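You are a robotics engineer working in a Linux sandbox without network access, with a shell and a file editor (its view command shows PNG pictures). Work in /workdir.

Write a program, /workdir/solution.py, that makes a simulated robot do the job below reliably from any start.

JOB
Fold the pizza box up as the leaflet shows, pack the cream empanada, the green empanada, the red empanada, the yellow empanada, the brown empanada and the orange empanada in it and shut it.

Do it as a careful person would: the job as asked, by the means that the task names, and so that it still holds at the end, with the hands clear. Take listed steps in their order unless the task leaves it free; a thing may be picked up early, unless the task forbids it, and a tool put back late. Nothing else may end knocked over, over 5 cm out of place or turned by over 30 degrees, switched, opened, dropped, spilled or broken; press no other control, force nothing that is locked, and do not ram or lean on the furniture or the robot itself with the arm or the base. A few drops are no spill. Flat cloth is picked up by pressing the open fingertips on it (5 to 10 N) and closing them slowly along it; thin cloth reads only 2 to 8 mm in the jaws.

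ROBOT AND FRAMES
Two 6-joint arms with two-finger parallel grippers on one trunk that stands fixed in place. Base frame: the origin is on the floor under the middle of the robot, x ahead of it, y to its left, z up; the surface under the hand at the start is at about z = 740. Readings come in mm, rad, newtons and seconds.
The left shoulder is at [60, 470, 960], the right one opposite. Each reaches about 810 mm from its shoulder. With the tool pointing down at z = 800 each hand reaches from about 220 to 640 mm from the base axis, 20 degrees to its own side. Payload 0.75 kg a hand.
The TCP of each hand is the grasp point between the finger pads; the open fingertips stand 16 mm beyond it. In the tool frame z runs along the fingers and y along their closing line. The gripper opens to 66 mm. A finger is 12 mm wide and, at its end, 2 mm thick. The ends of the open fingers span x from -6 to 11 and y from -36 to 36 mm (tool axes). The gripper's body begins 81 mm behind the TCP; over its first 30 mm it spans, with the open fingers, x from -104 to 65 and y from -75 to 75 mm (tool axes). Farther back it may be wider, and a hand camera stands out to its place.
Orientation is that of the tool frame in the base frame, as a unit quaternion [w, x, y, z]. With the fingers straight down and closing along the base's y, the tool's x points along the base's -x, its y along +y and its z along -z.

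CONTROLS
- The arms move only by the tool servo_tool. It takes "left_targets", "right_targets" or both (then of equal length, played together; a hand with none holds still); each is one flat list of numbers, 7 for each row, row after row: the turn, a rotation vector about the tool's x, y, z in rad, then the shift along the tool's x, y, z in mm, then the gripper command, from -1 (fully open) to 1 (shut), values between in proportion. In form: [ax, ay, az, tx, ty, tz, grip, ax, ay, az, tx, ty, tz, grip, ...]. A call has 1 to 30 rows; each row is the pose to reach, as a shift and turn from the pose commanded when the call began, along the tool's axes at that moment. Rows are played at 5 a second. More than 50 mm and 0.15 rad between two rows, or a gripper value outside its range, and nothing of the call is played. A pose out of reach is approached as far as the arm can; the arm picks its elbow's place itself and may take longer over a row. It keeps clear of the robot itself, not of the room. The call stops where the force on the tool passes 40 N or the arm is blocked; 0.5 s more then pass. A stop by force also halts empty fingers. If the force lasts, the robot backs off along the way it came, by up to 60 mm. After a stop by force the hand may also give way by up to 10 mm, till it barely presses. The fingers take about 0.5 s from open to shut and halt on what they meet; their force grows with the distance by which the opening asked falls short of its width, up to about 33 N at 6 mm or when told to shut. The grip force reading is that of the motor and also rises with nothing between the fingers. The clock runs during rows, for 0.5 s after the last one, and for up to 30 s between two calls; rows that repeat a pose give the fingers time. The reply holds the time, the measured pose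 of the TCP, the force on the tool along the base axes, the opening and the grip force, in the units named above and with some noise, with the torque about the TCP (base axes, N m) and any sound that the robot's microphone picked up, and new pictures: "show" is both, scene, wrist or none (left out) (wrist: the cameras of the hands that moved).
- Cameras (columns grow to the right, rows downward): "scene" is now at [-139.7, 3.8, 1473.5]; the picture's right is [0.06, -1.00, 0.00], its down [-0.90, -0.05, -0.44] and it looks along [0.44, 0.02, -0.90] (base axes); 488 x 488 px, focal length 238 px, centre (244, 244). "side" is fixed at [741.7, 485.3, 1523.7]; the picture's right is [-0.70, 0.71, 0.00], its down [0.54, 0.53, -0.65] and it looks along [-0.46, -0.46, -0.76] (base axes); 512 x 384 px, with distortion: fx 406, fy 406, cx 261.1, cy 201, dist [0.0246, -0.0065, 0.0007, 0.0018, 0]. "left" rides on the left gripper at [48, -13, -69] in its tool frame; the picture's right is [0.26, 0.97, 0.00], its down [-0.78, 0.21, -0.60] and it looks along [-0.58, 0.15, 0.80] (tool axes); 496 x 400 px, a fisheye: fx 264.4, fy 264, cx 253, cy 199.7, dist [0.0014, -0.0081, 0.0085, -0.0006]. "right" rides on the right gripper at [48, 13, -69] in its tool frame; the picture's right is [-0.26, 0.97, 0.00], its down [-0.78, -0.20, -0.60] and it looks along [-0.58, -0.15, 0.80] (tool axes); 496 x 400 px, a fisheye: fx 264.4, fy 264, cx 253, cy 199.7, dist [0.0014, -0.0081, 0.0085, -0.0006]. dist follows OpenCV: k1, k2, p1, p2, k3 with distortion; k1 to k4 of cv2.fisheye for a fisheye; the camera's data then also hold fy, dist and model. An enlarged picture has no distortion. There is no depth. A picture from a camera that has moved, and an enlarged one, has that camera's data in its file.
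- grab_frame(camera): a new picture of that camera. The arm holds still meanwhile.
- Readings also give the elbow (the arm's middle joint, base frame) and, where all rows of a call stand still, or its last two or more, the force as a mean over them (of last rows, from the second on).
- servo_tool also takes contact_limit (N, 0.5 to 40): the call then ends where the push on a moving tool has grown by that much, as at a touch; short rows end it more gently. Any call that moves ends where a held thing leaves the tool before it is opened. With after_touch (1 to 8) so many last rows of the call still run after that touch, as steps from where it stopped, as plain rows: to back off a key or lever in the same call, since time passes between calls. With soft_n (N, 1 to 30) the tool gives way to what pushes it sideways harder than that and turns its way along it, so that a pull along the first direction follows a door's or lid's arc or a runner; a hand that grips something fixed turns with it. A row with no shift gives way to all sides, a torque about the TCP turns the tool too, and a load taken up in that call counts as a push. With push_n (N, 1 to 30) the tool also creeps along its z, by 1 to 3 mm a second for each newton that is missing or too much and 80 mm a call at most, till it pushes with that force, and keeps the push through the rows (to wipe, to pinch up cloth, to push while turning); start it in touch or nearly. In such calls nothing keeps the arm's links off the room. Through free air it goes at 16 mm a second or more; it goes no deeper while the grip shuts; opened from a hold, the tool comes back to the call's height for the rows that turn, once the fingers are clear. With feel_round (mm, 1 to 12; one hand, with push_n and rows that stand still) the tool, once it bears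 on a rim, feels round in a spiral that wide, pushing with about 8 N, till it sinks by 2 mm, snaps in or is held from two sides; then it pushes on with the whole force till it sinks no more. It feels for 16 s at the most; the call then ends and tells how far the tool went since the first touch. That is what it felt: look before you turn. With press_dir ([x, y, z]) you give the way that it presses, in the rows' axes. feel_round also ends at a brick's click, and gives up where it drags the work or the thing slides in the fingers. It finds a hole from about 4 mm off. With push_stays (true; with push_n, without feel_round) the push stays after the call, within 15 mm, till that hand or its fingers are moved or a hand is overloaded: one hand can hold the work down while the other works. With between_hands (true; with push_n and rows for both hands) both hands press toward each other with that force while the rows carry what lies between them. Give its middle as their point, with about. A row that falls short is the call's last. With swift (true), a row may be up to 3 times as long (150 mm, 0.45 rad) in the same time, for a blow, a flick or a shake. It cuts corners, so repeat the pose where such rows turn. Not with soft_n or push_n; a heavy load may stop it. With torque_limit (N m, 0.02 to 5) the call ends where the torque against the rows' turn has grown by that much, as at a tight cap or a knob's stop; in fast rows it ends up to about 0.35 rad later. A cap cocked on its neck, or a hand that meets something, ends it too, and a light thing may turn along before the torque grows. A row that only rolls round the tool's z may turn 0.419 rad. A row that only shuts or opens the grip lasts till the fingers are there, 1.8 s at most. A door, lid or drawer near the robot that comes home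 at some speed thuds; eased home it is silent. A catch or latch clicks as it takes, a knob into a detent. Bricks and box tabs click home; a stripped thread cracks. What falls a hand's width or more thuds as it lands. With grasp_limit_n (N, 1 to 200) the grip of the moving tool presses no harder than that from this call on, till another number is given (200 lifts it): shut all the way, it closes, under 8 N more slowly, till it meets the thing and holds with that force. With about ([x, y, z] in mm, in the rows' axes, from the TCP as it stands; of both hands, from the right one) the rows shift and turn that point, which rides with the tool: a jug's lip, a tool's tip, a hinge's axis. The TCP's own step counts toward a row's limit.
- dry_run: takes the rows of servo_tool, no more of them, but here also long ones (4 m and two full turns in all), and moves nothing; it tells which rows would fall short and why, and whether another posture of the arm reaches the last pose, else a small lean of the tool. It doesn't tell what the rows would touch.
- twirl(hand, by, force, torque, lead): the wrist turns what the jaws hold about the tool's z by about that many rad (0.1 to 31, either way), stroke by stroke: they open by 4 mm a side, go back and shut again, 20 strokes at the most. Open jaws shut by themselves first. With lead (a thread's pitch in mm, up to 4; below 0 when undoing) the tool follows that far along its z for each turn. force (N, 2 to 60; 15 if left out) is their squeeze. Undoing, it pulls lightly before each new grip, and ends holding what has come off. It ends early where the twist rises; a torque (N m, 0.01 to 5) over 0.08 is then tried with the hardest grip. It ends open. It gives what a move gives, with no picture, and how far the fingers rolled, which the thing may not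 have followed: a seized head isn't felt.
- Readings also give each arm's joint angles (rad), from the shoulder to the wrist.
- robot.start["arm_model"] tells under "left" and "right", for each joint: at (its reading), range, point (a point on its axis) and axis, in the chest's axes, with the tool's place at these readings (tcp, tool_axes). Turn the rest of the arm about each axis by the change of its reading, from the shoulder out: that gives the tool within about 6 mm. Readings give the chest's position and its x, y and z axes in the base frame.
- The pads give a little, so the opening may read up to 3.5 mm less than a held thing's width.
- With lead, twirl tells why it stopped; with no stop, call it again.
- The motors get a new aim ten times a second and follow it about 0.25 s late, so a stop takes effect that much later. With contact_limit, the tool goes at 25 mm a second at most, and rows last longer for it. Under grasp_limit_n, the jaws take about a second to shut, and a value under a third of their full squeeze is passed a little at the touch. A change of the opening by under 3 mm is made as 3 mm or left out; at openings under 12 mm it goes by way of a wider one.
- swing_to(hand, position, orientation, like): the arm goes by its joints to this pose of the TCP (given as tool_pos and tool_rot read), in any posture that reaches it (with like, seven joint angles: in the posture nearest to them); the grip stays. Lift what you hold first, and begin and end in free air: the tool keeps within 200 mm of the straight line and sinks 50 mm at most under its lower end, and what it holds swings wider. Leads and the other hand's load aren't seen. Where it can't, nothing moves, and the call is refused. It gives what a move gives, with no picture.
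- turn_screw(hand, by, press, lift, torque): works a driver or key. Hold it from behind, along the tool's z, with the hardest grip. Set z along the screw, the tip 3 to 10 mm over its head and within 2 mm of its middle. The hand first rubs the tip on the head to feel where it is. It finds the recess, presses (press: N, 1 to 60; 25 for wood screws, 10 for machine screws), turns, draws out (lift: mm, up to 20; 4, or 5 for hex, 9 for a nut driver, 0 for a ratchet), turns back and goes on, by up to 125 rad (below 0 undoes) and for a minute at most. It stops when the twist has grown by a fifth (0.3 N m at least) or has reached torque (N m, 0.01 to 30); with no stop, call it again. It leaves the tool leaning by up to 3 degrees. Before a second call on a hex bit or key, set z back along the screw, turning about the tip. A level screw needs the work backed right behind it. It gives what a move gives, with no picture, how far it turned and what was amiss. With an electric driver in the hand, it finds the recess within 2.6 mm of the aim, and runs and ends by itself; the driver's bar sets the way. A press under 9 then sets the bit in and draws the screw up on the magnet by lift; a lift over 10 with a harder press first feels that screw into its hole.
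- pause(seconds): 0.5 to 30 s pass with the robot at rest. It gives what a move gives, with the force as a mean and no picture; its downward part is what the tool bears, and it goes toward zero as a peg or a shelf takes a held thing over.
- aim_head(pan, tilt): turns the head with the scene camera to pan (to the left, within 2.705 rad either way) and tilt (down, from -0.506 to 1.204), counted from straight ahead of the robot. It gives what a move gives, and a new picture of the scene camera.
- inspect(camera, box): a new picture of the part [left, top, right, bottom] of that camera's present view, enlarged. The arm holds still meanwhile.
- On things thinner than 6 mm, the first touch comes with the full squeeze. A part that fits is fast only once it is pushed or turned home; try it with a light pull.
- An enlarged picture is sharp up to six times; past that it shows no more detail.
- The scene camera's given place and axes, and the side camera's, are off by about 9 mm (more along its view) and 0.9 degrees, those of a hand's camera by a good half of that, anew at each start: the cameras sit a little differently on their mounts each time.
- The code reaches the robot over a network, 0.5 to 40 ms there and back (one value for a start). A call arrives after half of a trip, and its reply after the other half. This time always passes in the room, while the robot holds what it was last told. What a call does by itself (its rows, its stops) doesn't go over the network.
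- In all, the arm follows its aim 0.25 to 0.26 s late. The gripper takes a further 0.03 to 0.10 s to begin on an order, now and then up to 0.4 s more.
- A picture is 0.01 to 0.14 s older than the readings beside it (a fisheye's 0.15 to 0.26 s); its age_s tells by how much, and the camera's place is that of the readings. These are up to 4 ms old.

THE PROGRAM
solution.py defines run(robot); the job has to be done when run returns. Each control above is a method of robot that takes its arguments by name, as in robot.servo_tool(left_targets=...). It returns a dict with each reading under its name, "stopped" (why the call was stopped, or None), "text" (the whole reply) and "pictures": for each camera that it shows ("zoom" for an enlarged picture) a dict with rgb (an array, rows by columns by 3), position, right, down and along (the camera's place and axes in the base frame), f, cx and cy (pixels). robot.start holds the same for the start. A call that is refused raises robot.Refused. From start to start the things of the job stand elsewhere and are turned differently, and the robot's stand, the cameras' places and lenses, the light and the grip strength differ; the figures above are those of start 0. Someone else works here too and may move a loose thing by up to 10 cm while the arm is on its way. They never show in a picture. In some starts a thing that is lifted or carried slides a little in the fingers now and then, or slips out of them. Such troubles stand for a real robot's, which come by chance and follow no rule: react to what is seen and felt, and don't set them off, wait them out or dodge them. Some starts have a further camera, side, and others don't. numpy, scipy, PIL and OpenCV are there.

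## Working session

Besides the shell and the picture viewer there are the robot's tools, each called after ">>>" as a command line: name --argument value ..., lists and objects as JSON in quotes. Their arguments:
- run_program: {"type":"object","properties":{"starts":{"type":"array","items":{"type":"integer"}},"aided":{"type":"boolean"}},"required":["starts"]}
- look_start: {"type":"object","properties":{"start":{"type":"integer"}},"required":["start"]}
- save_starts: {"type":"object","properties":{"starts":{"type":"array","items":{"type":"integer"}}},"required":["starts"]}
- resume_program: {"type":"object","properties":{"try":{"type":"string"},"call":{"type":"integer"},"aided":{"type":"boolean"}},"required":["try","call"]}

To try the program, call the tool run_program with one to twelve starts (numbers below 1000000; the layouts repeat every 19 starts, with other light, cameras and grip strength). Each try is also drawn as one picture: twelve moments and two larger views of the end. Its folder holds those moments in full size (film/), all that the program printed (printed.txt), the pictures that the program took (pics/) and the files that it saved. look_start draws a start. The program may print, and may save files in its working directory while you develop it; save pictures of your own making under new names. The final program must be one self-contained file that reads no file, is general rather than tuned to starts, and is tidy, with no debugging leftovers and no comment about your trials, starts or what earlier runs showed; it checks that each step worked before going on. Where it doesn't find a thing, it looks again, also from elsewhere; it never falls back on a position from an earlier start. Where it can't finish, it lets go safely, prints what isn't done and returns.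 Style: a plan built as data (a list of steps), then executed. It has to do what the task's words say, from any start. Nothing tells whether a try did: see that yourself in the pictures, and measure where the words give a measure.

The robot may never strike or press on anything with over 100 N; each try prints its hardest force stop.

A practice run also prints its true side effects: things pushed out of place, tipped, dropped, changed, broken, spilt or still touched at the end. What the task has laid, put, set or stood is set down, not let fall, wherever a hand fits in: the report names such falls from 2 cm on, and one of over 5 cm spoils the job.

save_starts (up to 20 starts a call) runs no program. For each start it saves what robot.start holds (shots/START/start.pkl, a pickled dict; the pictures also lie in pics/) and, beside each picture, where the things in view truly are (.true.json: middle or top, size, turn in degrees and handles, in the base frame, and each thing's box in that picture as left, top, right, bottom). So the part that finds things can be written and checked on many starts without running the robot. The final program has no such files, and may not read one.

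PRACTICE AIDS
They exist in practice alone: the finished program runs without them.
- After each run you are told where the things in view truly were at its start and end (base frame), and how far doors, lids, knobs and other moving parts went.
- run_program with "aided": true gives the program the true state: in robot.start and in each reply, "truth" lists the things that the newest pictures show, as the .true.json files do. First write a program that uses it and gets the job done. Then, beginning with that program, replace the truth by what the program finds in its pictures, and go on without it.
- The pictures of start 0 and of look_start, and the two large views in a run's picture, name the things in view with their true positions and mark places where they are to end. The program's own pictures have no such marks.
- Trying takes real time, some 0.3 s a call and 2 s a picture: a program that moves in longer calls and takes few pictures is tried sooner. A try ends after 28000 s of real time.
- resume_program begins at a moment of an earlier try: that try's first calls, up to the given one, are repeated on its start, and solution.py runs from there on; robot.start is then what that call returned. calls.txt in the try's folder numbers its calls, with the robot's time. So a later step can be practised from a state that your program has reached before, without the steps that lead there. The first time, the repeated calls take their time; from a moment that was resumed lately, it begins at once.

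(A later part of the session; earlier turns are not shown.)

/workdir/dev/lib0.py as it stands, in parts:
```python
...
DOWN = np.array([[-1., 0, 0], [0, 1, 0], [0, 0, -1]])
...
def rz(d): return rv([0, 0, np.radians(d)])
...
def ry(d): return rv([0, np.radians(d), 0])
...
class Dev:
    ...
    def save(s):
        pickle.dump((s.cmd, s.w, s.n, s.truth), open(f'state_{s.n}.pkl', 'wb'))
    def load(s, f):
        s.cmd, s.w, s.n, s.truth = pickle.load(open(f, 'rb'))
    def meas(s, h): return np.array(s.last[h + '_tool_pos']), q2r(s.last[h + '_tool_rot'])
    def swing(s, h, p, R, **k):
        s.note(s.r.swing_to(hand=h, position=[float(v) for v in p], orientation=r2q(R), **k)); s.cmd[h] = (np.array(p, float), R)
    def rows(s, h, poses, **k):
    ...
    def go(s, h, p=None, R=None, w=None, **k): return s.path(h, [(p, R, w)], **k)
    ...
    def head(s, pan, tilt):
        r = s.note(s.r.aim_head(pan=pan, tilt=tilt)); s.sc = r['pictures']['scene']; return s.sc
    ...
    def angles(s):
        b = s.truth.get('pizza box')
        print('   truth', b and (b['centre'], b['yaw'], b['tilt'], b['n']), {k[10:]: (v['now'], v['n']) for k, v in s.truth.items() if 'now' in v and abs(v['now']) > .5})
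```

View /workdir/tmp/m.png

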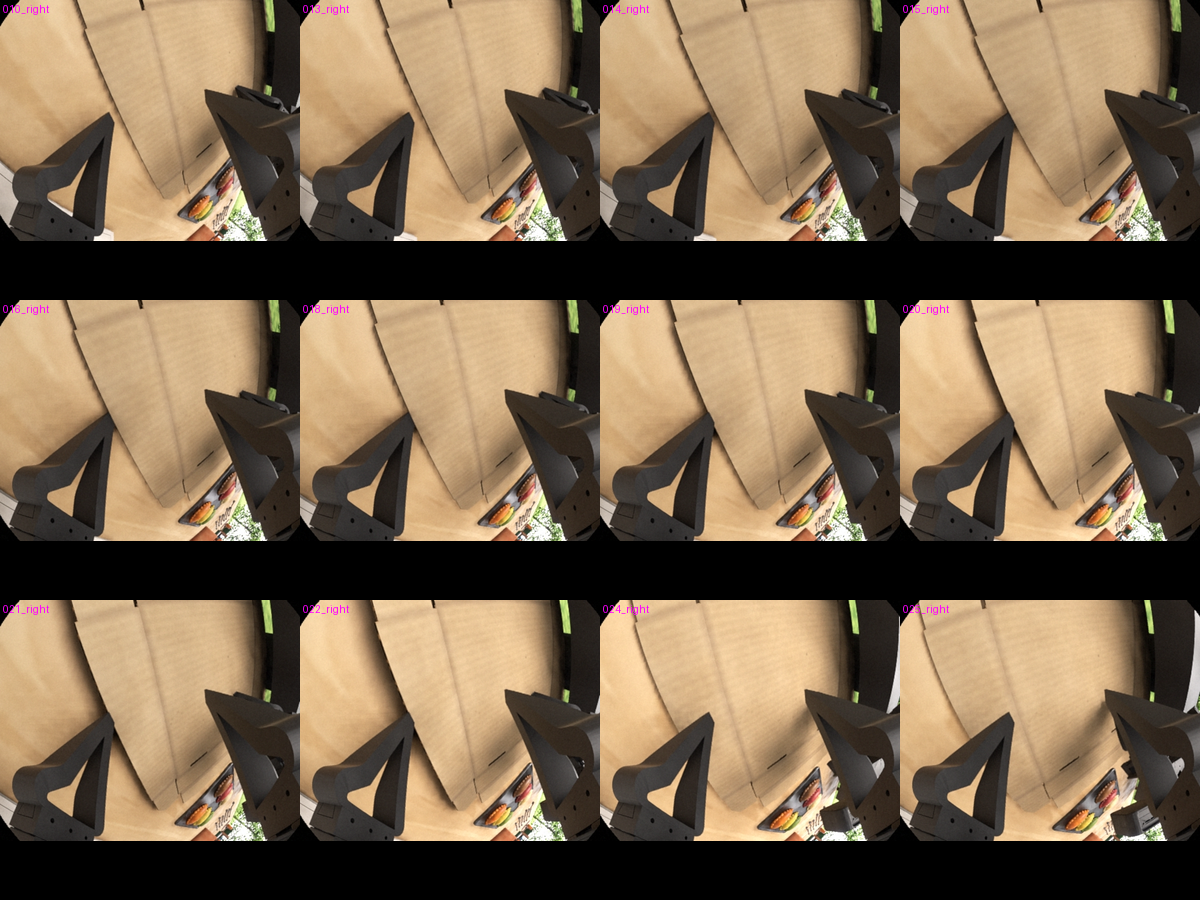

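```bash
cd /workdir; ls; ls dev runs tmp; cat dev/lib0.py; cat dev/m.py
```

```text
dev
pics
runs
shots
solution.py
start0
tmp
dev:
e1.py
e2.py
e3.py
e4.py
e5.py
lib0.py
m.py

runs:
002_start18
003_start18
004_start18
005_start18
006_start18
007_start18
008_start18
009_start18
010_start18
011_start18
012_start0
013_start0
014_start0
015_start0
016_start0

tmp:
a.png
all0.png
all1.png
b.png
m.png
r_010_zoom.png
r_011_zoom.png
rect.py
top.png
topview.py
import numpy as np, pickle, cv2, time, os
from scipy.spatial.transform import Rotation as Rot
from PIL import Image
np.set_printoptions(precision=1, suppress=True, linewidth=160)
DOWN = np.array([[-1., 0, 0], [0, 1, 0], [0, 0, -1]])
def rv(v): return Rot.from_rotvec(np.asarray(v, float)).as_matrix()
def rz(d): return rv([0, 0, np.radians(d)])
def rx(d): return rv([np.radians(d), 0, 0])
def ry(d): return rv([0, np.radians(d), 0])
def logr(R): return Rot.from_matrix(R).as_rotvec()
def q2r(q): return Rot.from_quat([q[1], q[2], q[3], q[0]]).as_matrix()
def r2q(R):
    q = Rot.from_matrix(R).as_quat(); return [float(q[3]), float(q[0]), float(q[1]), float(q[2])]
def gw(w): return float(np.clip(1 - w / 33., -1, 1))
def project(p, P):
    d = np.asarray(P, float) - p['position']; x = d @ p['right']; y = d @ p['down']; z = d @ p['along']
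    if p.get('model') == 'fisheye':
        r = np.hypot(x, y) + 1e-9; t = np.arctan2(r, z); k = p['dist']
        s = t * (1 + k[0] * t**2 + k[1] * t**4 + k[2] * t**6 + k[3] * t**8) / r
        return np.stack([p['cx'] + p['f'] * x * s, p['cy'] + p['fy'] * y * s], -1)
    return np.stack([p['cx'] + p['f'] * x / z, p['cy'] + p['f'] * y / z], -1)
class Dev:
    def __init__(s, robot):
        s.r = robot; s.last = robot.start; s.cmd = {}; s.w = {'left': 66., 'right': 66.}; s.n = 0; s.truth = {}
        s.note(robot.start); s.n = 0
    def note(s, r):
        s.n += 1
        if 'right_tool_pos' in r:
            s.last = r
            for l in r['text'].split('\n'):
                if not l.startswith(('time:', 'left_', 'right_', 'chest', 'head pan', 'right joints allow', 'left joints allow', 'stops so far')): print(f'  [{s.n}]', l)
        for t in r.get('truth') or []:
            s.truth[t['name']] = dict(t, n=s.n)
        return r
    def save(s):
        pickle.dump((s.cmd, s.w, s.n, s.truth), open(f'state_{s.n}.pkl', 'wb'))
    def load(s, f):
        s.cmd, s.w, s.n, s.truth = pickle.load(open(f, 'rb'))
    def meas(s, h): return np.array(s.last[h + '_tool_pos']), q2r(s.last[h + '_tool_rot'])
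    def swing(s, h, p, R, **k):
        s.note(s.r.swing_to(hand=h, position=[float(v) for v in p], orientation=r2q(R), **k)); s.cmd[h] = (np.array(p, float), R)
    def rows(s, h, poses, **k):
        r = None
        for i in range(0, len(poses), 30):
            p0, R0 = s.cmd[h]; flat = []
            for p, R, w in poses[i:i + 30]:
                flat += list(logr(R0.T @ R)) + list(R0.T @ (p - p0)) + [gw(w)]
            r = s.note(s.r.servo_tool(**{h + '_targets': [float(v) for v in flat]}, **k))
            s.cmd[h] = (np.array(p, float), R); s.w[h] = w
            if r['stopped']: print('STOPPED', r['stopped']); break
        return r
    def path(s, h, way, step=25., ang=.1, wstep=20., **k):
        p0, R0 = s.cmd[h]; w0 = s.w[h]; out = []
        for p, R, w in way:
            p = p0 if p is None else np.array(p, float); R = R0 if R is None else R; w = w0 if w is None else w
            d = logr(R0.T @ R)
            n = int(max(1, np.ceil(np.linalg.norm(p - p0) / step), np.ceil(np.linalg.norm(d) / ang), np.ceil(abs(w - w0) / wstep)))
            for i in range(1, n + 1): out.append((p0 + (p - p0) * i / n, R0 @ rv(d * i / n), w0 + (w - w0) * i / n))
            p0, R0, w0 = p, R, w
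        return s.rows(h, out, **k)
    def go(s, h, p=None, R=None, w=None, **k): return s.path(h, [(p, R, w)], **k)
    def show(s, h, tag=''):
        p, R = s.meas(h); c, C = s.cmd[h]; L = s.last
        snd = []
        print(f'{s.n} {tag} t={L["time"]} cmd', c, 'meas-cmd', p - c, 'rot', np.degrees(logr(R @ C.T)), 'F', L[h + '_wrist_force'], 'w', L[h + '_width'], 'gf', L[h + '_finger_force'], *snd)
    def scene(s):
        r = s.note(s.r.grab_frame(camera='scene')); s.sc = r['pictures']['scene']; return s.sc
    def head(s, pan, tilt):
        r = s.note(s.r.aim_head(pan=pan, tilt=tilt)); s.sc = r['pictures']['scene']; return s.sc
    def zoom(s, cam, pic, P, half):
        u, v = project(pic, P); H, W = pic['rgb'].shape[:2]
        u = np.clip(u, half, W - half); v = np.clip(v, half, H - half)
        return s.note(s.r.inspect(camera=cam, box=[int(u - half), int(v - half), int(u + half), int(v + half)]))['pictures']['zoom']
    def angles(s):
        b = s.truth.get('pizza box')
        print('   truth', b and (b['centre'], b['yaw'], b['tilt'], b['n']), {k[10:]: (v['now'], v['n']) for k, v in s.truth.items() if 'now' in v and abs(v['now']) > .5})
#!/usr/bin/env python3
"""m.py RUN [cols] name name ... -> tmp/m.png montage"""
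import sys,glob,os,numpy as np
from PIL import Image,ImageDraw
a=sys.argv[1:]
run=sorted(glob.glob(f'/workdir/runs/{a[0]}*'))[-1] if a[0]!='last' else sorted(glob.glob('/workdir/runs/*'))[-1]
cols=int(a[1]); S=int(a[2]); fs=[]
for n in a[3:]:
    fs+=sorted(glob.glob(f'{run}/pics/{n}*.png')) or sorted(glob.glob(f'{run}/{n}'))
rows=(len(fs)+cols-1)//cols
M=Image.new('RGB',(cols*S,rows*S))
for i,f in enumerate(fs):
    im=Image.open(f).convert('RGB'); k=S/max(im.size); im=im.resize((int(im.width*k),int(im.height*k)),Image.LANCZOS)
    ImageDraw.Draw(im).text((3,3),os.path.basename(f)[:-4],fill=(255,0,255))
    M.paste(im,((i%cols)*S,(i//cols)*S))
M.save('/workdir/tmp/m.png'); print(run,len(fs))
```

```bash
cd /workdir; cat dev/e5.py; cat runs/016_start0/printed.txt | head -80
```

```text
def run(robot):
    d=Dev(robot); h='right'
    b=d.truth['pizza box']; c=np.array(b['centre'][:2]+[743.]); B=rz(b['yaw']-180)
    W=lambda x,y,z: c+B@np.array([x,y,z],float)
    RL=B@rx(-30)@DOWN
    d.swing(h,[400,-300,950],DOWN)
    d.swing('left',W(0,20,100),RL)
    d.go('left',W(0,20,10)-RL@[0,0,16],w=0)
    d.go('left',W(0,20,2)-RL@[0,0,16],step=4); d.show('left')
    d.go('left',W(-90,20,2)-RL@[0,0,16],step=10); d.show('left')
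    d.go('left',W(-85,20,-4)-RL@[0,0,16],step=10); d.show('left')
    d.head(-0.35,1.0); d.angles()
    b=d.truth['pizza box']; c=np.array(b['centre'][:2]+[743.]); B=rz(b['yaw']-180)
    def pose(x,y,z,lean,w=66):   # (x,y,z): the outer tip
        R=B@ry(lean)@rz(90)@DOWN
        return W(x,y,z)-R@np.array([0,-w/2,16.]),R,w
    def rep(tag):
        p,R=d.meas(h); w=d.last['right_width']
        print(d.n,tag,'tip',B.T@(p+R@[0,-w/2,16]-c),'F',d.last['right_wrist_force'],w,end=''); d.angles()
    def rel(v,n,press=None,**k):
        p,R=d.cmd[h]
        if press is not None: k['press_dir']=[float(a) for a in R.T@B@np.array(press,float)]
        d.rows(h,[(p+B@np.array(v,float)*(i+1)/n,R,66) for i in range(n)],**k)
    L=35
    d.swing(h,*pose(160,-40,80,L)[:2])
    r=d.go(h,*pose(162,-40,7,L),show='wrist'); rep('above')
    rel([0,0,0],8,[0,0,-1],push_n=1); rep('down')
    for i in range(3):
        rel([-8,0,0],4,[0,0,-1],push_n=1,show='wrist'); rep('slide')
    d.save()
    for z in range(8):
        rel([0,0,4.5],3,[-1,0,0],push_n=8,show='wrist'); rep('up')
    d.save()
4  t=5.7 cmd [365.9 -82.3 758.9] meas-cmd [-2.1 -2.2  5.1] rot [-0.3  0.1  0. ] F [-1.2, 3.2, 10.0] w 0.0 gf 23.8
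5  t=8.0 cmd [276.8 -69.7 758.9] meas-cmd [26.2  4.2  4.2] rot [-1.  -0.7  2.8] F [6.1, -1.9, 9.2] w 0.0 gf 24.6
6  t=8.7 cmd [281.7 -70.4 752.9] meas-cmd [20.   4.2  9.9] rot [-1.1 -0.6  2.3] F [0.9, 7.2, 16.5] w 0.0 gf 24.6
   truth ([316.0, -104.0, 741.0], 174.0, 0, 7) {}
9 above tip [159.3 -44.9  -0.1] F [-6.3, -2.7, 1.4] 66.1   truth ([316.0, -104.0, 741.0], 174.0, 0, 9) {}
10 down tip [159.1 -44.9  -0.8] F [-7.6, -4.6, 3.5] 65.7   truth ([316.0, -104.0, 741.0], 174.0, 0, 10) {}
11 slide tip [158.2 -45.5  -0.8] F [10.2, 5.1, 3.6] 66.1   truth ([316.0, -104.0, 741.0], 174.0, 0, 11) {}
12 slide tip [152.7 -47.9  -0.8] F [10.0, 3.9, 2.7] 66.1   truth ([316.0, -104.0, 741.0], 174.0, 0, 12) {}
13 slide tip [146.5 -50.3  -0.6] F [8.6, 2.2, 4.3] 66.1   truth ([313.0, -105.0, 741.0], 173.0, 0, 13) {}
14 up tip [141.6 -52.3  -0.8] F [10.0, 3.3, 0.3] 66.1   truth ([309.0, -108.0, 741.0], 171.0, 0, 14) {}
15 up tip [137.9 -54.8  -0.6] F [11.0, 2.3, -2.6] 66.1   truth ([306.0, -109.0, 741.0], 170.0, 0, 15) {}
16 up tip [134.9 -56.6   2.8] F [12.4, 2.8, -3.3] 66.1   truth ([304.0, -110.0, 741.0], 169.0, 0, 16) {'left side': (2.4, 16)}
17 up tip [133.  -58.5   5.7] F [12.7, 0.6, -4.6] 66.1   truth ([302.0, -111.0, 741.0], 169.0, 0, 17) {'left side': (5.6, 17)}
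18 up tip [131.4 -60.    8.5] F [13.6, 0.3, -4.1] 66.1   truth ([301.0, -111.0, 741.0], 169.0, 0, 18) {'left side': (9.2, 18)}
19 up tip [129.4 -61.2  11.5] F [12.0, 0.1, -6.5] 66.1   truth ([300.0, -112.0, 742.0], 168.0, 0, 19) {'left side': (12.8, 19)}
20 up tip [105.6 -46.9  21.2] F [6.3, 3.5, -2.3] 66.1   truth ([300.0, -112.0, 741.0], 168.0, 0, 20) {}
21 up tip [ 95.  -46.8  25.8] F [6.2, 3.3, -1.9] 66.1   truth ([300.0, -112.0, 741.0], 168.0, 0, 21) {}
```

View /workdir/start0/pics/000_scene.png

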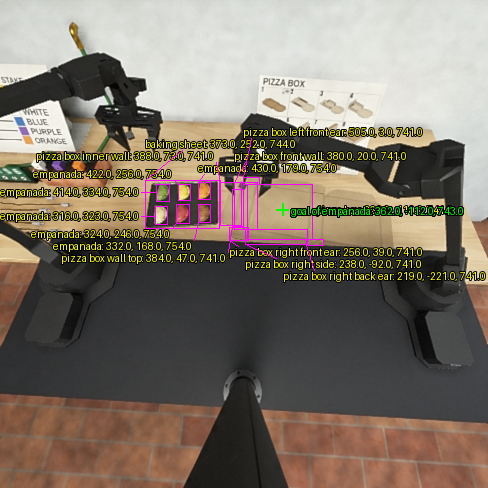

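View /workdir/start0/pics/000_side.png

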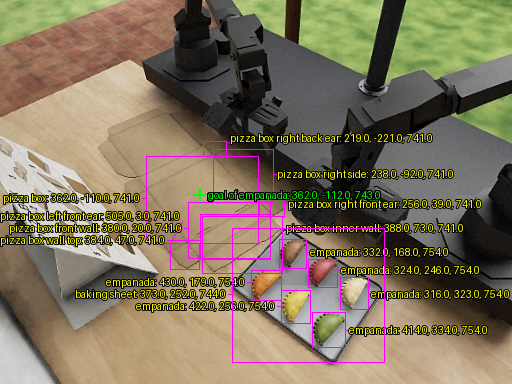

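```bash
cd /workdir; cat tmp/topview.py; python3 - <<'E'
import json,glob,numpy as np,pickle
for s in range(19):
    T={}
    E=[]
    for f in glob.glob(f'shots/{s}/pics/*.true.json'):
        j=json.load(open(f))
        L=j if isinstance(j,list) else j.get('things',j)
        for t in L:
            if t['name'].startswith('empanada') or t['name'].endswith('empanada'):
                c=tuple(t['centre'][:2])
                if c not in E: E.append(c)
            T[t['name']]=t
    b=T['pizza box']; sh=T['baking sheet']; lf=T.get('pizza box leaflet') or T.get('leaflet')
    c=np.array(b['centre'][:2]); 
    dl=[np.hypot(e[0]-60,e[1]-470) for e in E]; dr=[np.hypot(e[0]-60,e[1]+470) for e in E]
    print(s,c,round(b['yaw']-180 if b['yaw']>0 else b['yaw']+180),'sheet',sh['centre'][:2],sh['yaw'],'leaf',lf and (lf['centre'][:2],lf['yaw']),'dL %d dR %d'%(np.hypot(c[0]-60,c[1]-470),np.hypot(c[0]-60,c[1]+470)),'empL %d-%d empR %d-%d'%(min(dl),max(dl),min(dr),max(dr)),len(E))
p=pickle.load(open('shots/0/start.pkl','rb')); print(p['arm_model'])
E
```

```text
import pickle,json,numpy as np,cv2
from PIL import Image
def proj(p,P):
    d=P-p['position']; x=d@p['right']; y=d@p['down']; z=d@p['along']
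    return p['cx']+p['f']*x/z, p['cy']+p['f']*y/z
ims=[]
for i in range(19):
    s=pickle.load(open(f'shots/{i}/start.pkl','rb'))
    p=s['pictures']['scene']
    xs=np.arange(950,-50,-4.); ys=np.arange(700,-1000,-4.)
    Y,X=np.meshgrid(ys,xs); P=np.stack([X,Y,X*0+740],-1)
    u,v=proj(p,P)
    im=cv2.remap(p['rgb'],(u-.5).astype('f4'),(v-.5).astype('f4'),cv2.INTER_LINEAR)
    for x in range(0,950,100): cv2.line(im,(0,int((950-x)/4)),(8,int((950-x)/4)),(255,0,0),1)
    for y in range(-900,700,100): cv2.line(im,(int((700-y)/4),240),(int((700-y)/4),250),(255,0,0) if y else (0,255,0),1)
    for sy,col in((470,(0,255,255)),(-470,(255,255,0))):
        cv2.circle(im,(int((700-sy)/4),int((950-60)/4)),150,col,1)
    cv2.putText(im,str(i),(10,25),0,.8,(255,0,255),2)
    ims.append(im)
ims+= [ims[0]*0]*2
Image.fromarray(np.vstack([np.hstack(ims[r*3:r*3+3]) for r in range(7)])).save('tmp/top.png')
0 [ 362. -110.] -8 sheet [373.0, 252.0] -174.0 leaf None dL 653 dR 469 empL 295-470 empR 693-878 6
1 [ 412. -269.] -36 sheet [438.0, 183.0] 72.0 leaf None dL 818 dR 405 empL 383-563 empR 693-821 6
2 [ 468. -434.] 3 sheet [428.0, 116.0] -68.0 leaf None dL 991 dR 409 empL 436-590 empR 601-784 6
3 [ 418. -178.] 9 sheet [588.0, 238.0] -162.0 leaf None dL 740 dR 461 empL 489-667 empR 797-968 6
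4 [ 359. -200.] -1 sheet [508.0, 236.0] -95.0 leaf None dL 733 dR 402 empL 416-597 empR 758-917 6
5 [ 477. -319.] -38 sheet [488.0, 174.0] -147.0 leaf None dL 892 dR 443 empL 431-612 empR 698-850 6
6 [ 322. -353.] 28 sheet [430.0, 124.0] 42.0 leaf ([690.0, -284.0], -81.0) dL 863 dR 286 empL 425-588 empR 633-771 6
7 [ 482. -236.] 20 sheet [461.0, 148.0] -145.0 leaf None dL 822 dR 482 empL 427-605 empR 663-813 6
8 [ 410. -341.] -7 sheet [425.0, -19.0] -164.0 leaf None dL 883 dR 373 empL 521-701 empR 495-665 6
9 [ 360. -299.] 29 sheet [428.0, 218.0] 96.0 leaf None dL 825 dR 345 empL 354-536 empR 695-864 6Traceback (most recent call last):
  File "<stdin>", line 13, in <module>
KeyError: 'baking sheet'
```

View /workdir/tmp/top.png

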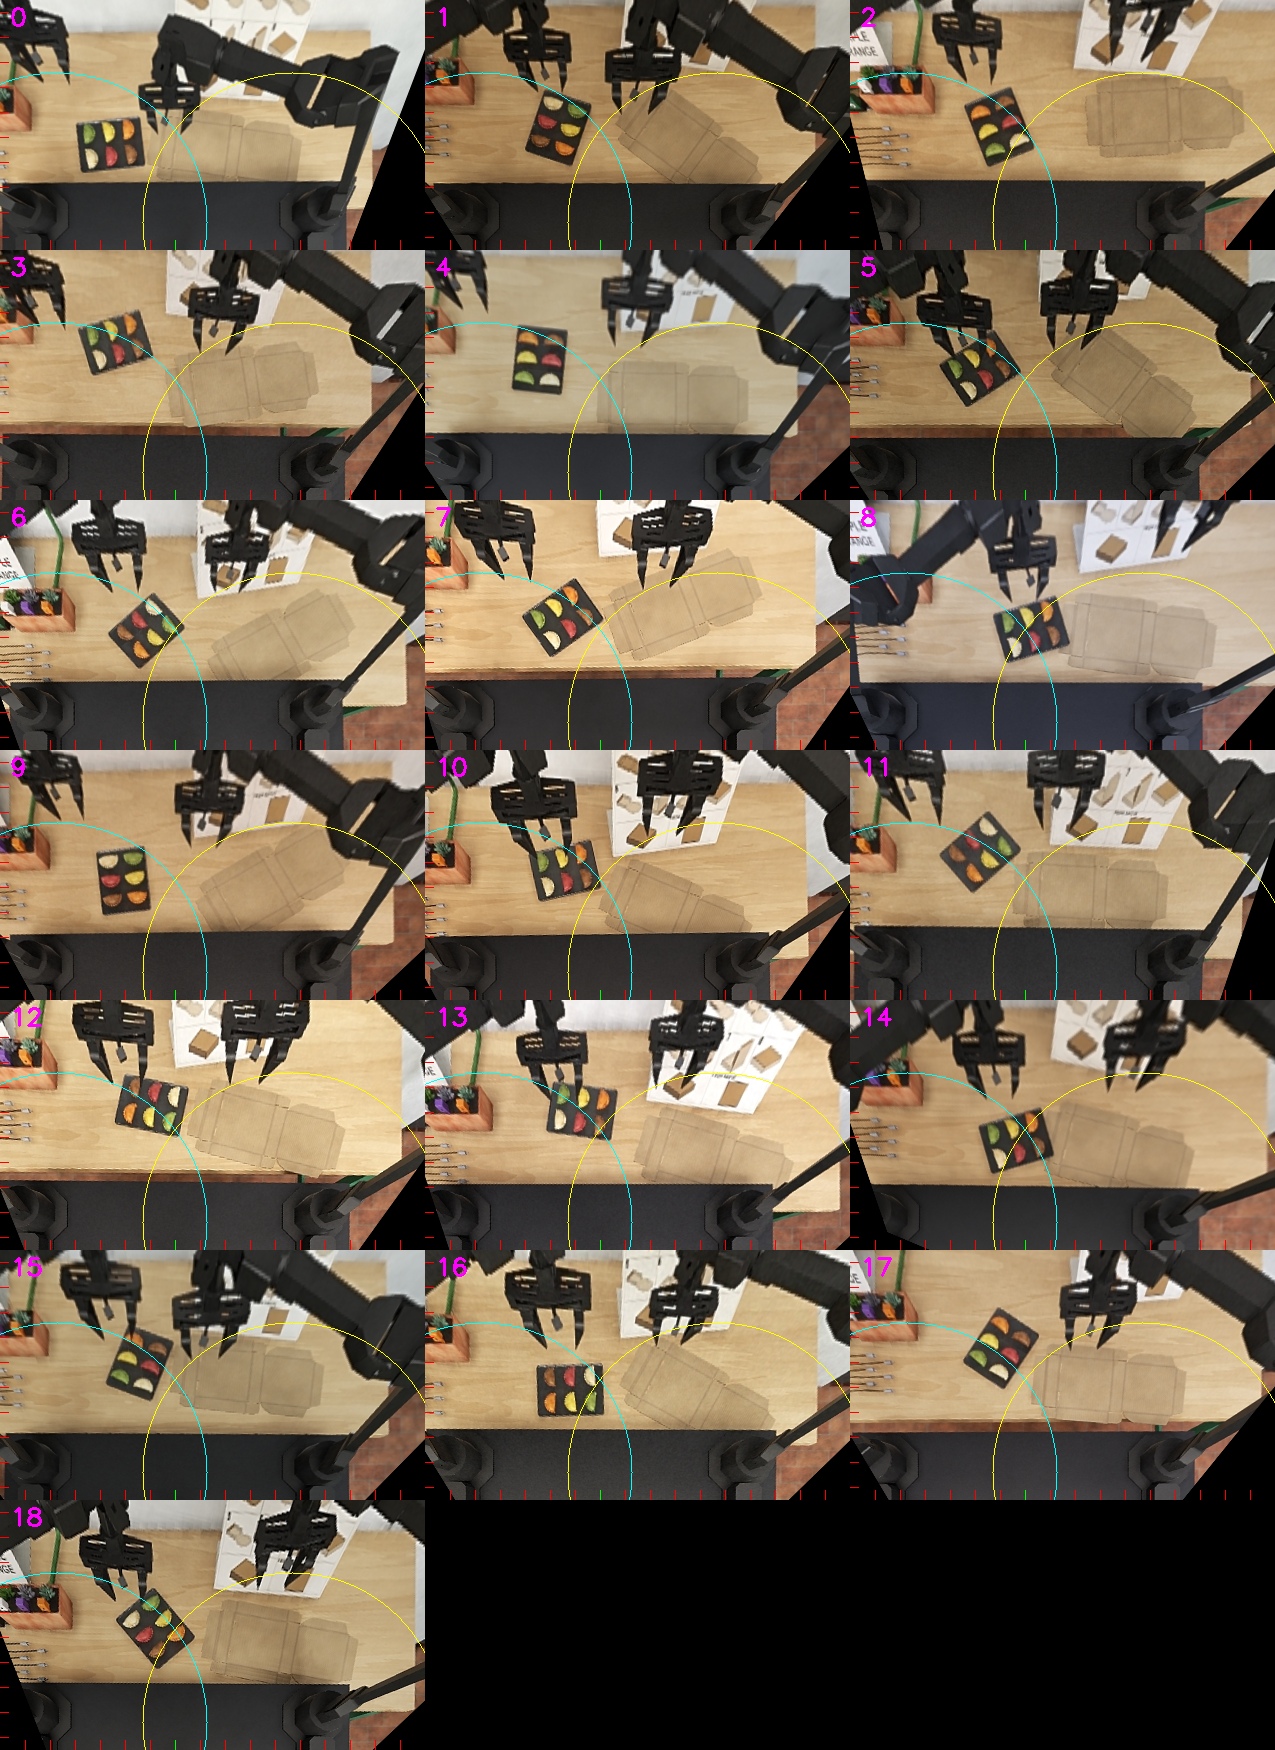

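```bash
cd /workdir; cat dev/e3.py | head -60; for r in 008 009 010 011; do echo == $r; cut -c1-200 runs/${r}_start18/printed.txt | head -22; done
```

```text
def run(robot):
    d=Dev(robot); h='right'
    b=d.truth['pizza box']; c=np.array(b['centre'][:2]+[743.]); B=rz(b['yaw']-180)
    W=lambda x,y,z: c+B@np.array([x,y,z],float)
    d.swing('left',[330,400,1050],DOWN)
    R0=B@rz(90)@DOWN
    def pose(x,y,z,lean,w):   # (x,y,z): the inner tip
        R=B@ry(lean)@rz(90)@DOWN
        return W(x,y,z)-R@np.array([0,w/2,16.]),R,w
    def rep(tag):
        d.show(h,tag); p,R=d.meas(h); w=d.last['right_width']
        print('    tips',B.T@(p+R@[0,w/2,16]-c),B.T@(p+R@[0,-w/2,16]-c),d.last['right_moment']); d.angles()
    d.swing(h,W(0,0,160),R0)
    d.head(-0.45,0.9)
    d.go(h,*pose(91,0,60,2.8,66))
    d.go(h,*pose(91,0,15,2.8,66))
    d.go(h,*pose(91,0,-4,2.8,66),step=3,show='wrist'); rep('down')
    d.go(h,*pose(93,0,-4,2.8,56),wstep=3.4); rep('closed')
    d.rows(h,[pose(94,0,-4,-3,52),pose(95,0,-4,-10,49),pose(96,0,-4,-17,46),pose(97,0,-4,-24,43)],show='wrist'); rep('rolled')
    d.note(robot.pause(seconds=2)); d.note(robot.grab_frame(camera='right')); rep('wait')
    d.save()
    d.go(h,*pose(95,0,-1,-24,66),show='wrist'); rep('open')
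    d.go(h,*pose(93,0,60,-24,66))
    d.go(h,*pose(93,0,60,0,66),ang=.06,show='wrist'); rep('up')
    d.note(robot.pause(seconds=5)); d.note(robot.grab_frame(camera='right')); d.angles()
== 008
2  t=3.4 cmd [ 383. -314.  903.] meas-cmd [-2.3  1.  -2.1] rot [-0.4  0.3  0. ] F [-0.1, 1.2, 1.9] w 65.9 gf 0.0
4  t=7.0 cmd [ 256.7 -291.7  773.8] meas-cmd [-1.  -2.8 -4.9] rot [-0.7  1.4  0.1] F [2.6, 2.0, -1.7] w 65.9 gf 0.0
5  t=8.5 cmd [ 383. -314.  903.] meas-cmd [ -6.   -2.5 -12.8] rot [-1.1  1.8 -0.2] F [0.2, 0.3, -1.6] w 65.9 gf 0.0
9 lean -8 t=15.4 cmd [ 506.9 -335.8  762.5] meas-cmd [-2.4 -2.5  0.8] rot [-0.4  0.7 -0.1] F [-3.9, -1.6, 11.9] w 65.9 gf 0.0
    tips [158.7  -3.    8.7] [93.2 -2.9  0.2] [0.01, 0.51, 0.09]
12 lean -4 t=19.1 cmd [ 508.  -336.   760.3] meas-cmd [-7.8 -0.4  0.2] rot [-0.6  1.2  0.4] F [-9.1, -2.9, 16.6] w 65.9 gf 0.8
    tips [153.1  -1.7   3.2] [87.2 -2.2 -0.2] [-0.01, 0.67, 0.09]
15 lean 0 t=23.0 cmd [ 509.1 -336.2  758. ] meas-cmd [-5.5 -0.1  0.9] rot [-0.4  0.7  0.2] F [-4.6, -2.4, 11.0] w 65.9 gf 0.0
    tips [155.5  -1.1  -0.4] [89.5 -1.3  0.2] [0.0, 0.5, -0.04]
18 lean 4 t=27.0 cmd [ 510.2 -336.4  760.3] meas-cmd [-7.   0.1 -1.5] rot [-0.7  1.   0.2] F [-8.9, -3.1, 11.3] w 65.1 gf 0.1
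    tips [153.8  -1.2  -3. ] [88.  -1.4  2.7] [-0.12, -0.19, -0.05]
21 lean 8 t=30.5 cmd [ 511.2 -336.6  762.5] meas-cmd [-6.9 -0.5 -1.2] rot [-0.6  1.2  0.1] F [-9.0, -2.2, 10.4] w 65.1 gf 0.0
    tips [153.5  -1.9  -2.7] [88.4 -1.9  7.7] [-0.08, -0.19, -0.06]
== 009
5 above t=7.4 cmd [ 507.8 -336.   772.4] meas-cmd [-3.5  1.2 -4. ] rot [-0.1  0.4  0.2] F [0.4, 0.7, 1.4] w 65.9 gf 0.0
    tips [89.3  0.4 11.2] [155.1   0.6   7.6] [-0.02, 0.03, -0.01]
   truth ([383.0, -314.0, 741.0], 170.0, 0, 5) {}
6 down t=9.1 cmd [ 507.8 -336.   756.4] meas-cmd [-3.3  1.1  1.4] rot [-0.1  0.4  0.2] F [-5.0, -0.9, 10.3] w 65.1 gf 0.0
    tips [89.9  0.4  0.6] [154.9   0.6  -3. ] [-0.12, -0.18, -0.06]
   truth ([383.0, -314.0, 741.0], 170.0, 0, 6) {}
7 closed t=10.4 cmd [ 505.9 -335.7  756.6] meas-cmd [-1.4  0.9  1.1] rot [-0.1  0.3  0.2] F [-3.6, 0.2, 9.8] w 56.6 gf 3.1
    tips [94.1  0.5  0.2] [150.7   0.7  -2.8] [0.03, 0.2, 0.06]
   truth ([384.0, -315.0, 741.0], 170.0, 0, 7) {}
8 lean -5 t=11.7 cmd [ 503.6 -335.3  760.4] meas-cmd [-1.2  0.4  1. ] rot [0.2 0.7 0.3] F [-1.3, 0.0, 14.0] w 56.2 gf 1.9
    tips [94.4  0.1  0.3] [150.4   0.3   4.6] [0.02, 0.58, 0.01]
   truth ([384.0, -315.0, 741.0], 170.0, 0, 8) {'left side': (1.4, 8)}
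9 lean -12 t=13.1 cmd [ 501.2 -334.8  763.5] meas-cmd [-1.5 -0.1  0.9] rot [0.  0.7 0.2] F [-2.9, -0.2, 15.3] w 55.9 gf 0.7
    tips [94.3 -0.4  0.2] [149.1  -0.2  11.2] [0.01, 0.61, 0.02]
   truth ([384.0, -315.0, 741.0], 170.0, 0, 9) {'left side': (1.4, 9)}
10 lean -20 t=14.4 cmd [ 498.1 -334.3  766.6] meas-cmd [-0.1 -0.2  1.2] rot [-0.3  0.2 -0.2] F [-3.5, -0.4, 14.6] w 55.9 gf 0.4
    tips [95.9 -0.3  0.3] [148.5  -0.4  19.2] [-0.05, 0.57, -0.01]
   truth ([386.0, -314.0, 741.0], 170.0, 0, 10) {'left side': (1.4, 10)}
11 lean -28 t=15.7 cmd [ 494.5 -333.7  769.3] meas-cmd [ 0.5 -1.   1.1] rot [-0.2  0.3 -0.1] F [-4.0, 1.2, 15.3] w 55.5 gf 0.1
    tips [96.8 -1.   0.3] [145.9  -1.   26.1] [-0.03, 0.49, -0.03]
   truth ([387.0, -314.0, 741.0], 170.0, 0, 11) {'left side': (1.4, 11)}
   truth ([387.0, -314.0, 741.0], 170.0, 0, 12) {'left side': (1.4, 12)}
== 010
5 above t=7.4 cmd [ 507.8 -336.   772.4] meas-cmd [-3.2  1.8 -4.6] rot [-0.4  0.5  0.2] F [0.7, 0.2, 2.1] w 65.9 gf 0.0
    tips [89.5  1.  10.7] [155.3   1.2   7. ] [-0.03, 0.02, -0.01]
   truth ([383.0, -314.0, 741.0], 170.0, 0, 5) {}
6 down t=9.1 cmd [ 507.8 -336.   756.4] meas-cmd [-3.1  0.5  1.4] rot [-0.4  0.5  0.1] F [-4.3, -0.8, 10.3] w 65.1 gf 0.2
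    tips [90.2 -0.2  0.7] [155.2  -0.1  -3. ] [-0.11, -0.13, -0.06]
   truth ([383.0, -314.0, 741.0], 170.0, 0, 6) {}
7 closed t=10.8 cmd [ 503.9 -335.3  756.8] meas-cmd [ 1.7 -0.1  1. ] rot [0.  0.  0.1] F [3.5, 0.9, 11.4] w 52.2 gf 7.1
    tips [97.6  0.2  0.1] [149.7   0.3  -2.5] [0.0, 0.42, 0.14]
   truth ([383.0, -315.0, 741.0], 170.0, 0, 7) {'left side': (0.6, 7)}
8 lean -5 t=12.1 cmd [ 501.7 -334.9  760.1] meas-cmd [ 0.9 -0.5  1.1] rot [ 0.1  0.4 -0.1] F [1.2, -0.2, 11.6] w 50.3 gf 0.5
    tips [97.7 -0.3  0.2] [147.9  -0.3   4.3] [0.03, 0.41, 0.02]
   truth ([384.0, -315.0, 741.0], 170.0, 0, 8) {}
9 lean -15 t=13.6 cmd [ 498.2 -334.3  763.9] meas-cmd [ 0.9 -1.1  1.3] rot [-0.2  0.4 -0.2] F [-1.5, -0.9, 13.4] w 50.3 gf 0.0
    tips [97.8 -0.9  0.4] [146.4  -1.   13.1] [0.0, 0.5, 0.02]
   truth ([384.0, -315.0, 741.0], 170.0, 0, 9) {}
10 lean -28 t=15.4 cmd [ 492.9 -333.4  767.9] meas-cmd [ 0.7 -1.9  1.2] rot [-0.3  0.  -0. ] F [-2.5, 0.1, 12.3] w 50.0 gf 0.1
    tips [98.1 -1.9  0.2] [142.2  -1.8  23.7] [-0.04, 0.39, -0.03]
   truth ([384.0, -315.0, 741.0], 170.0, 0, 10) {}
11 lean -38 t=17.1 cmd [ 488.2 -332.6  770. ] meas-cmd [ 2.5 -2.1  1.8] rot [-0.3 -0.3 -0.2] F [-0.4, -1.2, 7.7] w 49.6 gf 0.0
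    tips [100.1  -1.8   0.9] [139.   -1.8  31.6] [0.01, 0.16, 0.03]
   truth ([385.0, -314.0, 741.0], 170.0, 0, 11) {}
   truth ([385.0, -314.0, 741.0], 170.0, 0, 12) {}
== 011
6 down t=9.3 cmd [ 505.8 -335.7  753.4] meas-cmd [-2.6  1.3  4.2] rot [-0.2  0.3 -0.2] F [-5.8, -1.7, 14.9] w 65.1 gf 0.0
    tips [88.6  0.8  0.4] [153.6   0.6  -3.1] [-0.08, -0.26, -0.12]
   truth ([383.0, -314.0, 741.0], 170.0, 0, 6) {}
7 closed t=10.4 cmd [ 502.9 -335.1  753.6] meas-cmd [0.7 0.8 4. ] rot [ 0.1  0.3 -0.2] F [0.5, -0.5, 16.2] w 58.8 gf 8.7
    tips [92.1  1.1  0.2] [150.8   0.9  -3. ] [-0.05, 0.66, 0.05]
   truth ([385.0, -314.0, 741.0], 170.0, 0, 7) {}
8 rolled t=11.9 cmd [ 491.5 -333.1  762.4] meas-cmd [ 3.4 -1.2  4.1] rot [ 0.1 -0.4 -0.2] F [-0.4, 0.4, 14.4] w 42.2 gf 0.1
    tips [101.1  -0.4   0.2] [139.6  -0.6  17.6] [-0.04, 0.34, 0.01]
   truth ([383.0, -314.0, 741.0], 170.0, 0, 8) {}
10 wait t=14.4 cmd [ 491.5 -333.1  762.4] meas-cmd [ 3.4 -1.2  4.1] rot [ 0.2 -0.5 -0.1] F [-0.9, 0.4, 13.2] w 42.2 gf 0.0
    tips [101.2  -0.4   0.2] [139.6  -0.6  17.7] [-0.05, 0.31, -0.02]
   truth ([383.0, -314.0, 741.0], 170.0, 0, 10) {}
11 open t=15.3 cmd [ 499.8 -334.6  770. ] meas-cmd [-1.   1.   1.6] rot [ 0.1 -0.5  0.2] F [-0.2, -0.3, 5.5] w 65.1 gf 0.1
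    tips [94.5  0.8  0.5] [153.7   0.9  27.5] [0.09, 0.03, 0.01]
   truth ([377.0, -314.0, 741.0], 171.0, 0, 11) {}
13 up t=18.4 cmd [ 507.1 -335.9  819. ] meas-cmd [-6.7 -1.  -7.1] rot [-0.4  1.2  0.3] F [-4.7, -0.8, 0.4] w 65.9 gf 0.0
    tips [86.3 -2.5 53.5] [152.2  -2.1  52.3] [-0.02, -0.04, -0.08]
   truth ([374.0, -316.0, 742.0], 171.0, 0, 13) {}
   truth ([374.0, -316.0, 742.0], 171.0, 0, 15) {}
```

```bash
cd /workdir; python3 - <<'E'
import pickle,numpy as np
p=pickle.load(open('shots/0/start.pkl','rb')); m=p['arm_model']
for h in m:
    print(h)
    a=m[h]
    if isinstance(a,dict):
        for k,v in a.items(): print('  ',k,v)
print([k for k in p])
E
```

```text
left
   at [0.48031, -0.00803, 0.0, 1.77081, 0.0, 1.3994, 0.47647]
   range [[-3.05433, 3.05433], [-1.81514, 1.22173], [0.0, 0.0], [0.03491, 3.10669], [-3.05433, 3.05433], [-1.8326, 2.19911], [-3.05433, 3.05433]]
   point [[60.0, 470.0, -48.1], [60.0, 470.0, 0.0], [60.0, 470.0, 0.0], [110.7, 443.6, 300.5], [284.8, 352.9, 262.3], [371.8, 307.5, 243.3], [369.9, 308.5, 138.5]]
   axis [[0.0, 0.0, -1.0], [0.462, 0.8869, 0.0], [0.0, 0.0, 0.0], [0.462, 0.8869, 0.0], [-0.8706, 0.4535, 0.1907], [0.462, 0.8869, 0.0], [0.0182, -0.0095, 0.9998]]
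   slides [False, False, False, False, False, False, False]
   tcp [368.3, 309.5, 43.6]
   tool_axes [[-0.9998, 0.003, 0.0174], [0.0031, 1.0, 0.0095], [-0.0174, 0.0095, -0.9998]]
right
   at [1.12661, 0.66672, 0.0, 0.96185, 0.00087, 1.53746, 1.11841]
   range [[-3.05433, 3.05433], [-1.81514, 1.22173], [0.0, 0.0], [0.03491, 3.10669], [-3.05433, 3.05433], [-1.8326, 2.19911], [-3.05433, 3.05433]]
   point [[60.0, -470.0, -48.0], [60.0, -470.0, 0.0], [60.0, -470.0, 0.0], [159.8, -260.2, 198.9], [245.6, -80.0, 187.4], [288.5, 10.2, 181.6], [287.4, 7.9, 76.9]]
   axis [[0.0, 0.0, 1.0], [-0.9029, 0.4298, 0.0], [0.0, 0.0, 0.0], [-0.9029, 0.4298, 0.0], [0.429, 0.9014, -0.0577], [-0.9029, 0.4298, 0.0009], [-0.0113, -0.0216, -0.9997]]
   slides [False, False, False, False, False, False, False]
   tcp [286.4, 5.9, -18.1]
   tool_axes [[-0.9999, -0.0072, 0.0107], [-0.0075, 0.9997, -0.0215], [-0.0105, -0.0216, -0.9997]]
['stopped', 'text', 'time', 'left_tool_pos', 'left_tool_rot', 'left_wrist_force', 'left_moment', 'left_width', 'left_finger_force', 'left_joint angles', 'left_elbow', 'right_tool_pos', 'right_tool_rot', 'right_wrist_force', 'right_moment', 'right_width', 'right_finger_force', 'right_joint angles', 'right_elbow', 'chest position', 'chest axes', 'head pan, tilt', 'pictures', 'arm_model']
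```

```bash
cd /workdir; cat > dev/e6.py <<'E'
def run(robot):
    d=Dev(robot); h='right'
    b=d.truth['pizza box']; c=np.array(b['centre'][:2]+[743.]); B=rz(b['yaw']-180)
    W=lambda x,y,z: c+B@np.array([x,y,z],float)
    d.swing('left',[330,400,1050],DOWN)
    R0=B@rz(90)@DOWN
    def pose(x,y,z,lean,w,g=None):   # (x,y,z): the inner tip
        R=B@ry(lean)@rz(90)@DOWN
        return W(x,y,z)-R@np.array([0,w/2,16.]),R,(w if g is None else g)
    def rep(tag):
        p,R=d.meas(h); L=d.last; w=L['right_width']
        print(d.n,tag,'tips',B.T@(p+R@[0,w/2,16]-c),B.T@(p+R@[0,-w/2,16]-c),'F',B.T@L['right_wrist_force'],'M',round((B.T@L['right_moment'])[1],2),'w',w,'gf',L['right_finger_force'],end=''); d.angles()
    d.swing(h,W(0,0,160),R0)
    d.head(-0.45,0.9)
    d.go(h,*pose(99,0,60,1.5,60))
    d.go(h,*pose(99,0,15,1.5,60))
    d.go(h,*pose(99,0,-9,1.5,60),step=3,show='wrist'); rep('down')
    d.save()
    d.rows(h,[pose(97,0,-9,1.5,56,0),pose(97,0,-9,1.5,53,0),pose(97,0,-9,1.5,53,0),pose(97,0,-9,1.5,53,0)],grasp_limit_n=12,show='wrist'); rep('closed')
    for a in (-2,-5,-8,-12,-16,-20,-25,-30,-36,-42):
        d.go(h,*pose(97,0,-9,a,53,0),ang=.04,show='wrist'); rep(f'roll {a}')
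        if d.last['right_width']<35: break
    d.save()
E
cat dev/lib0.py dev/e6.py > solution.py
```

```text
(no output)
```

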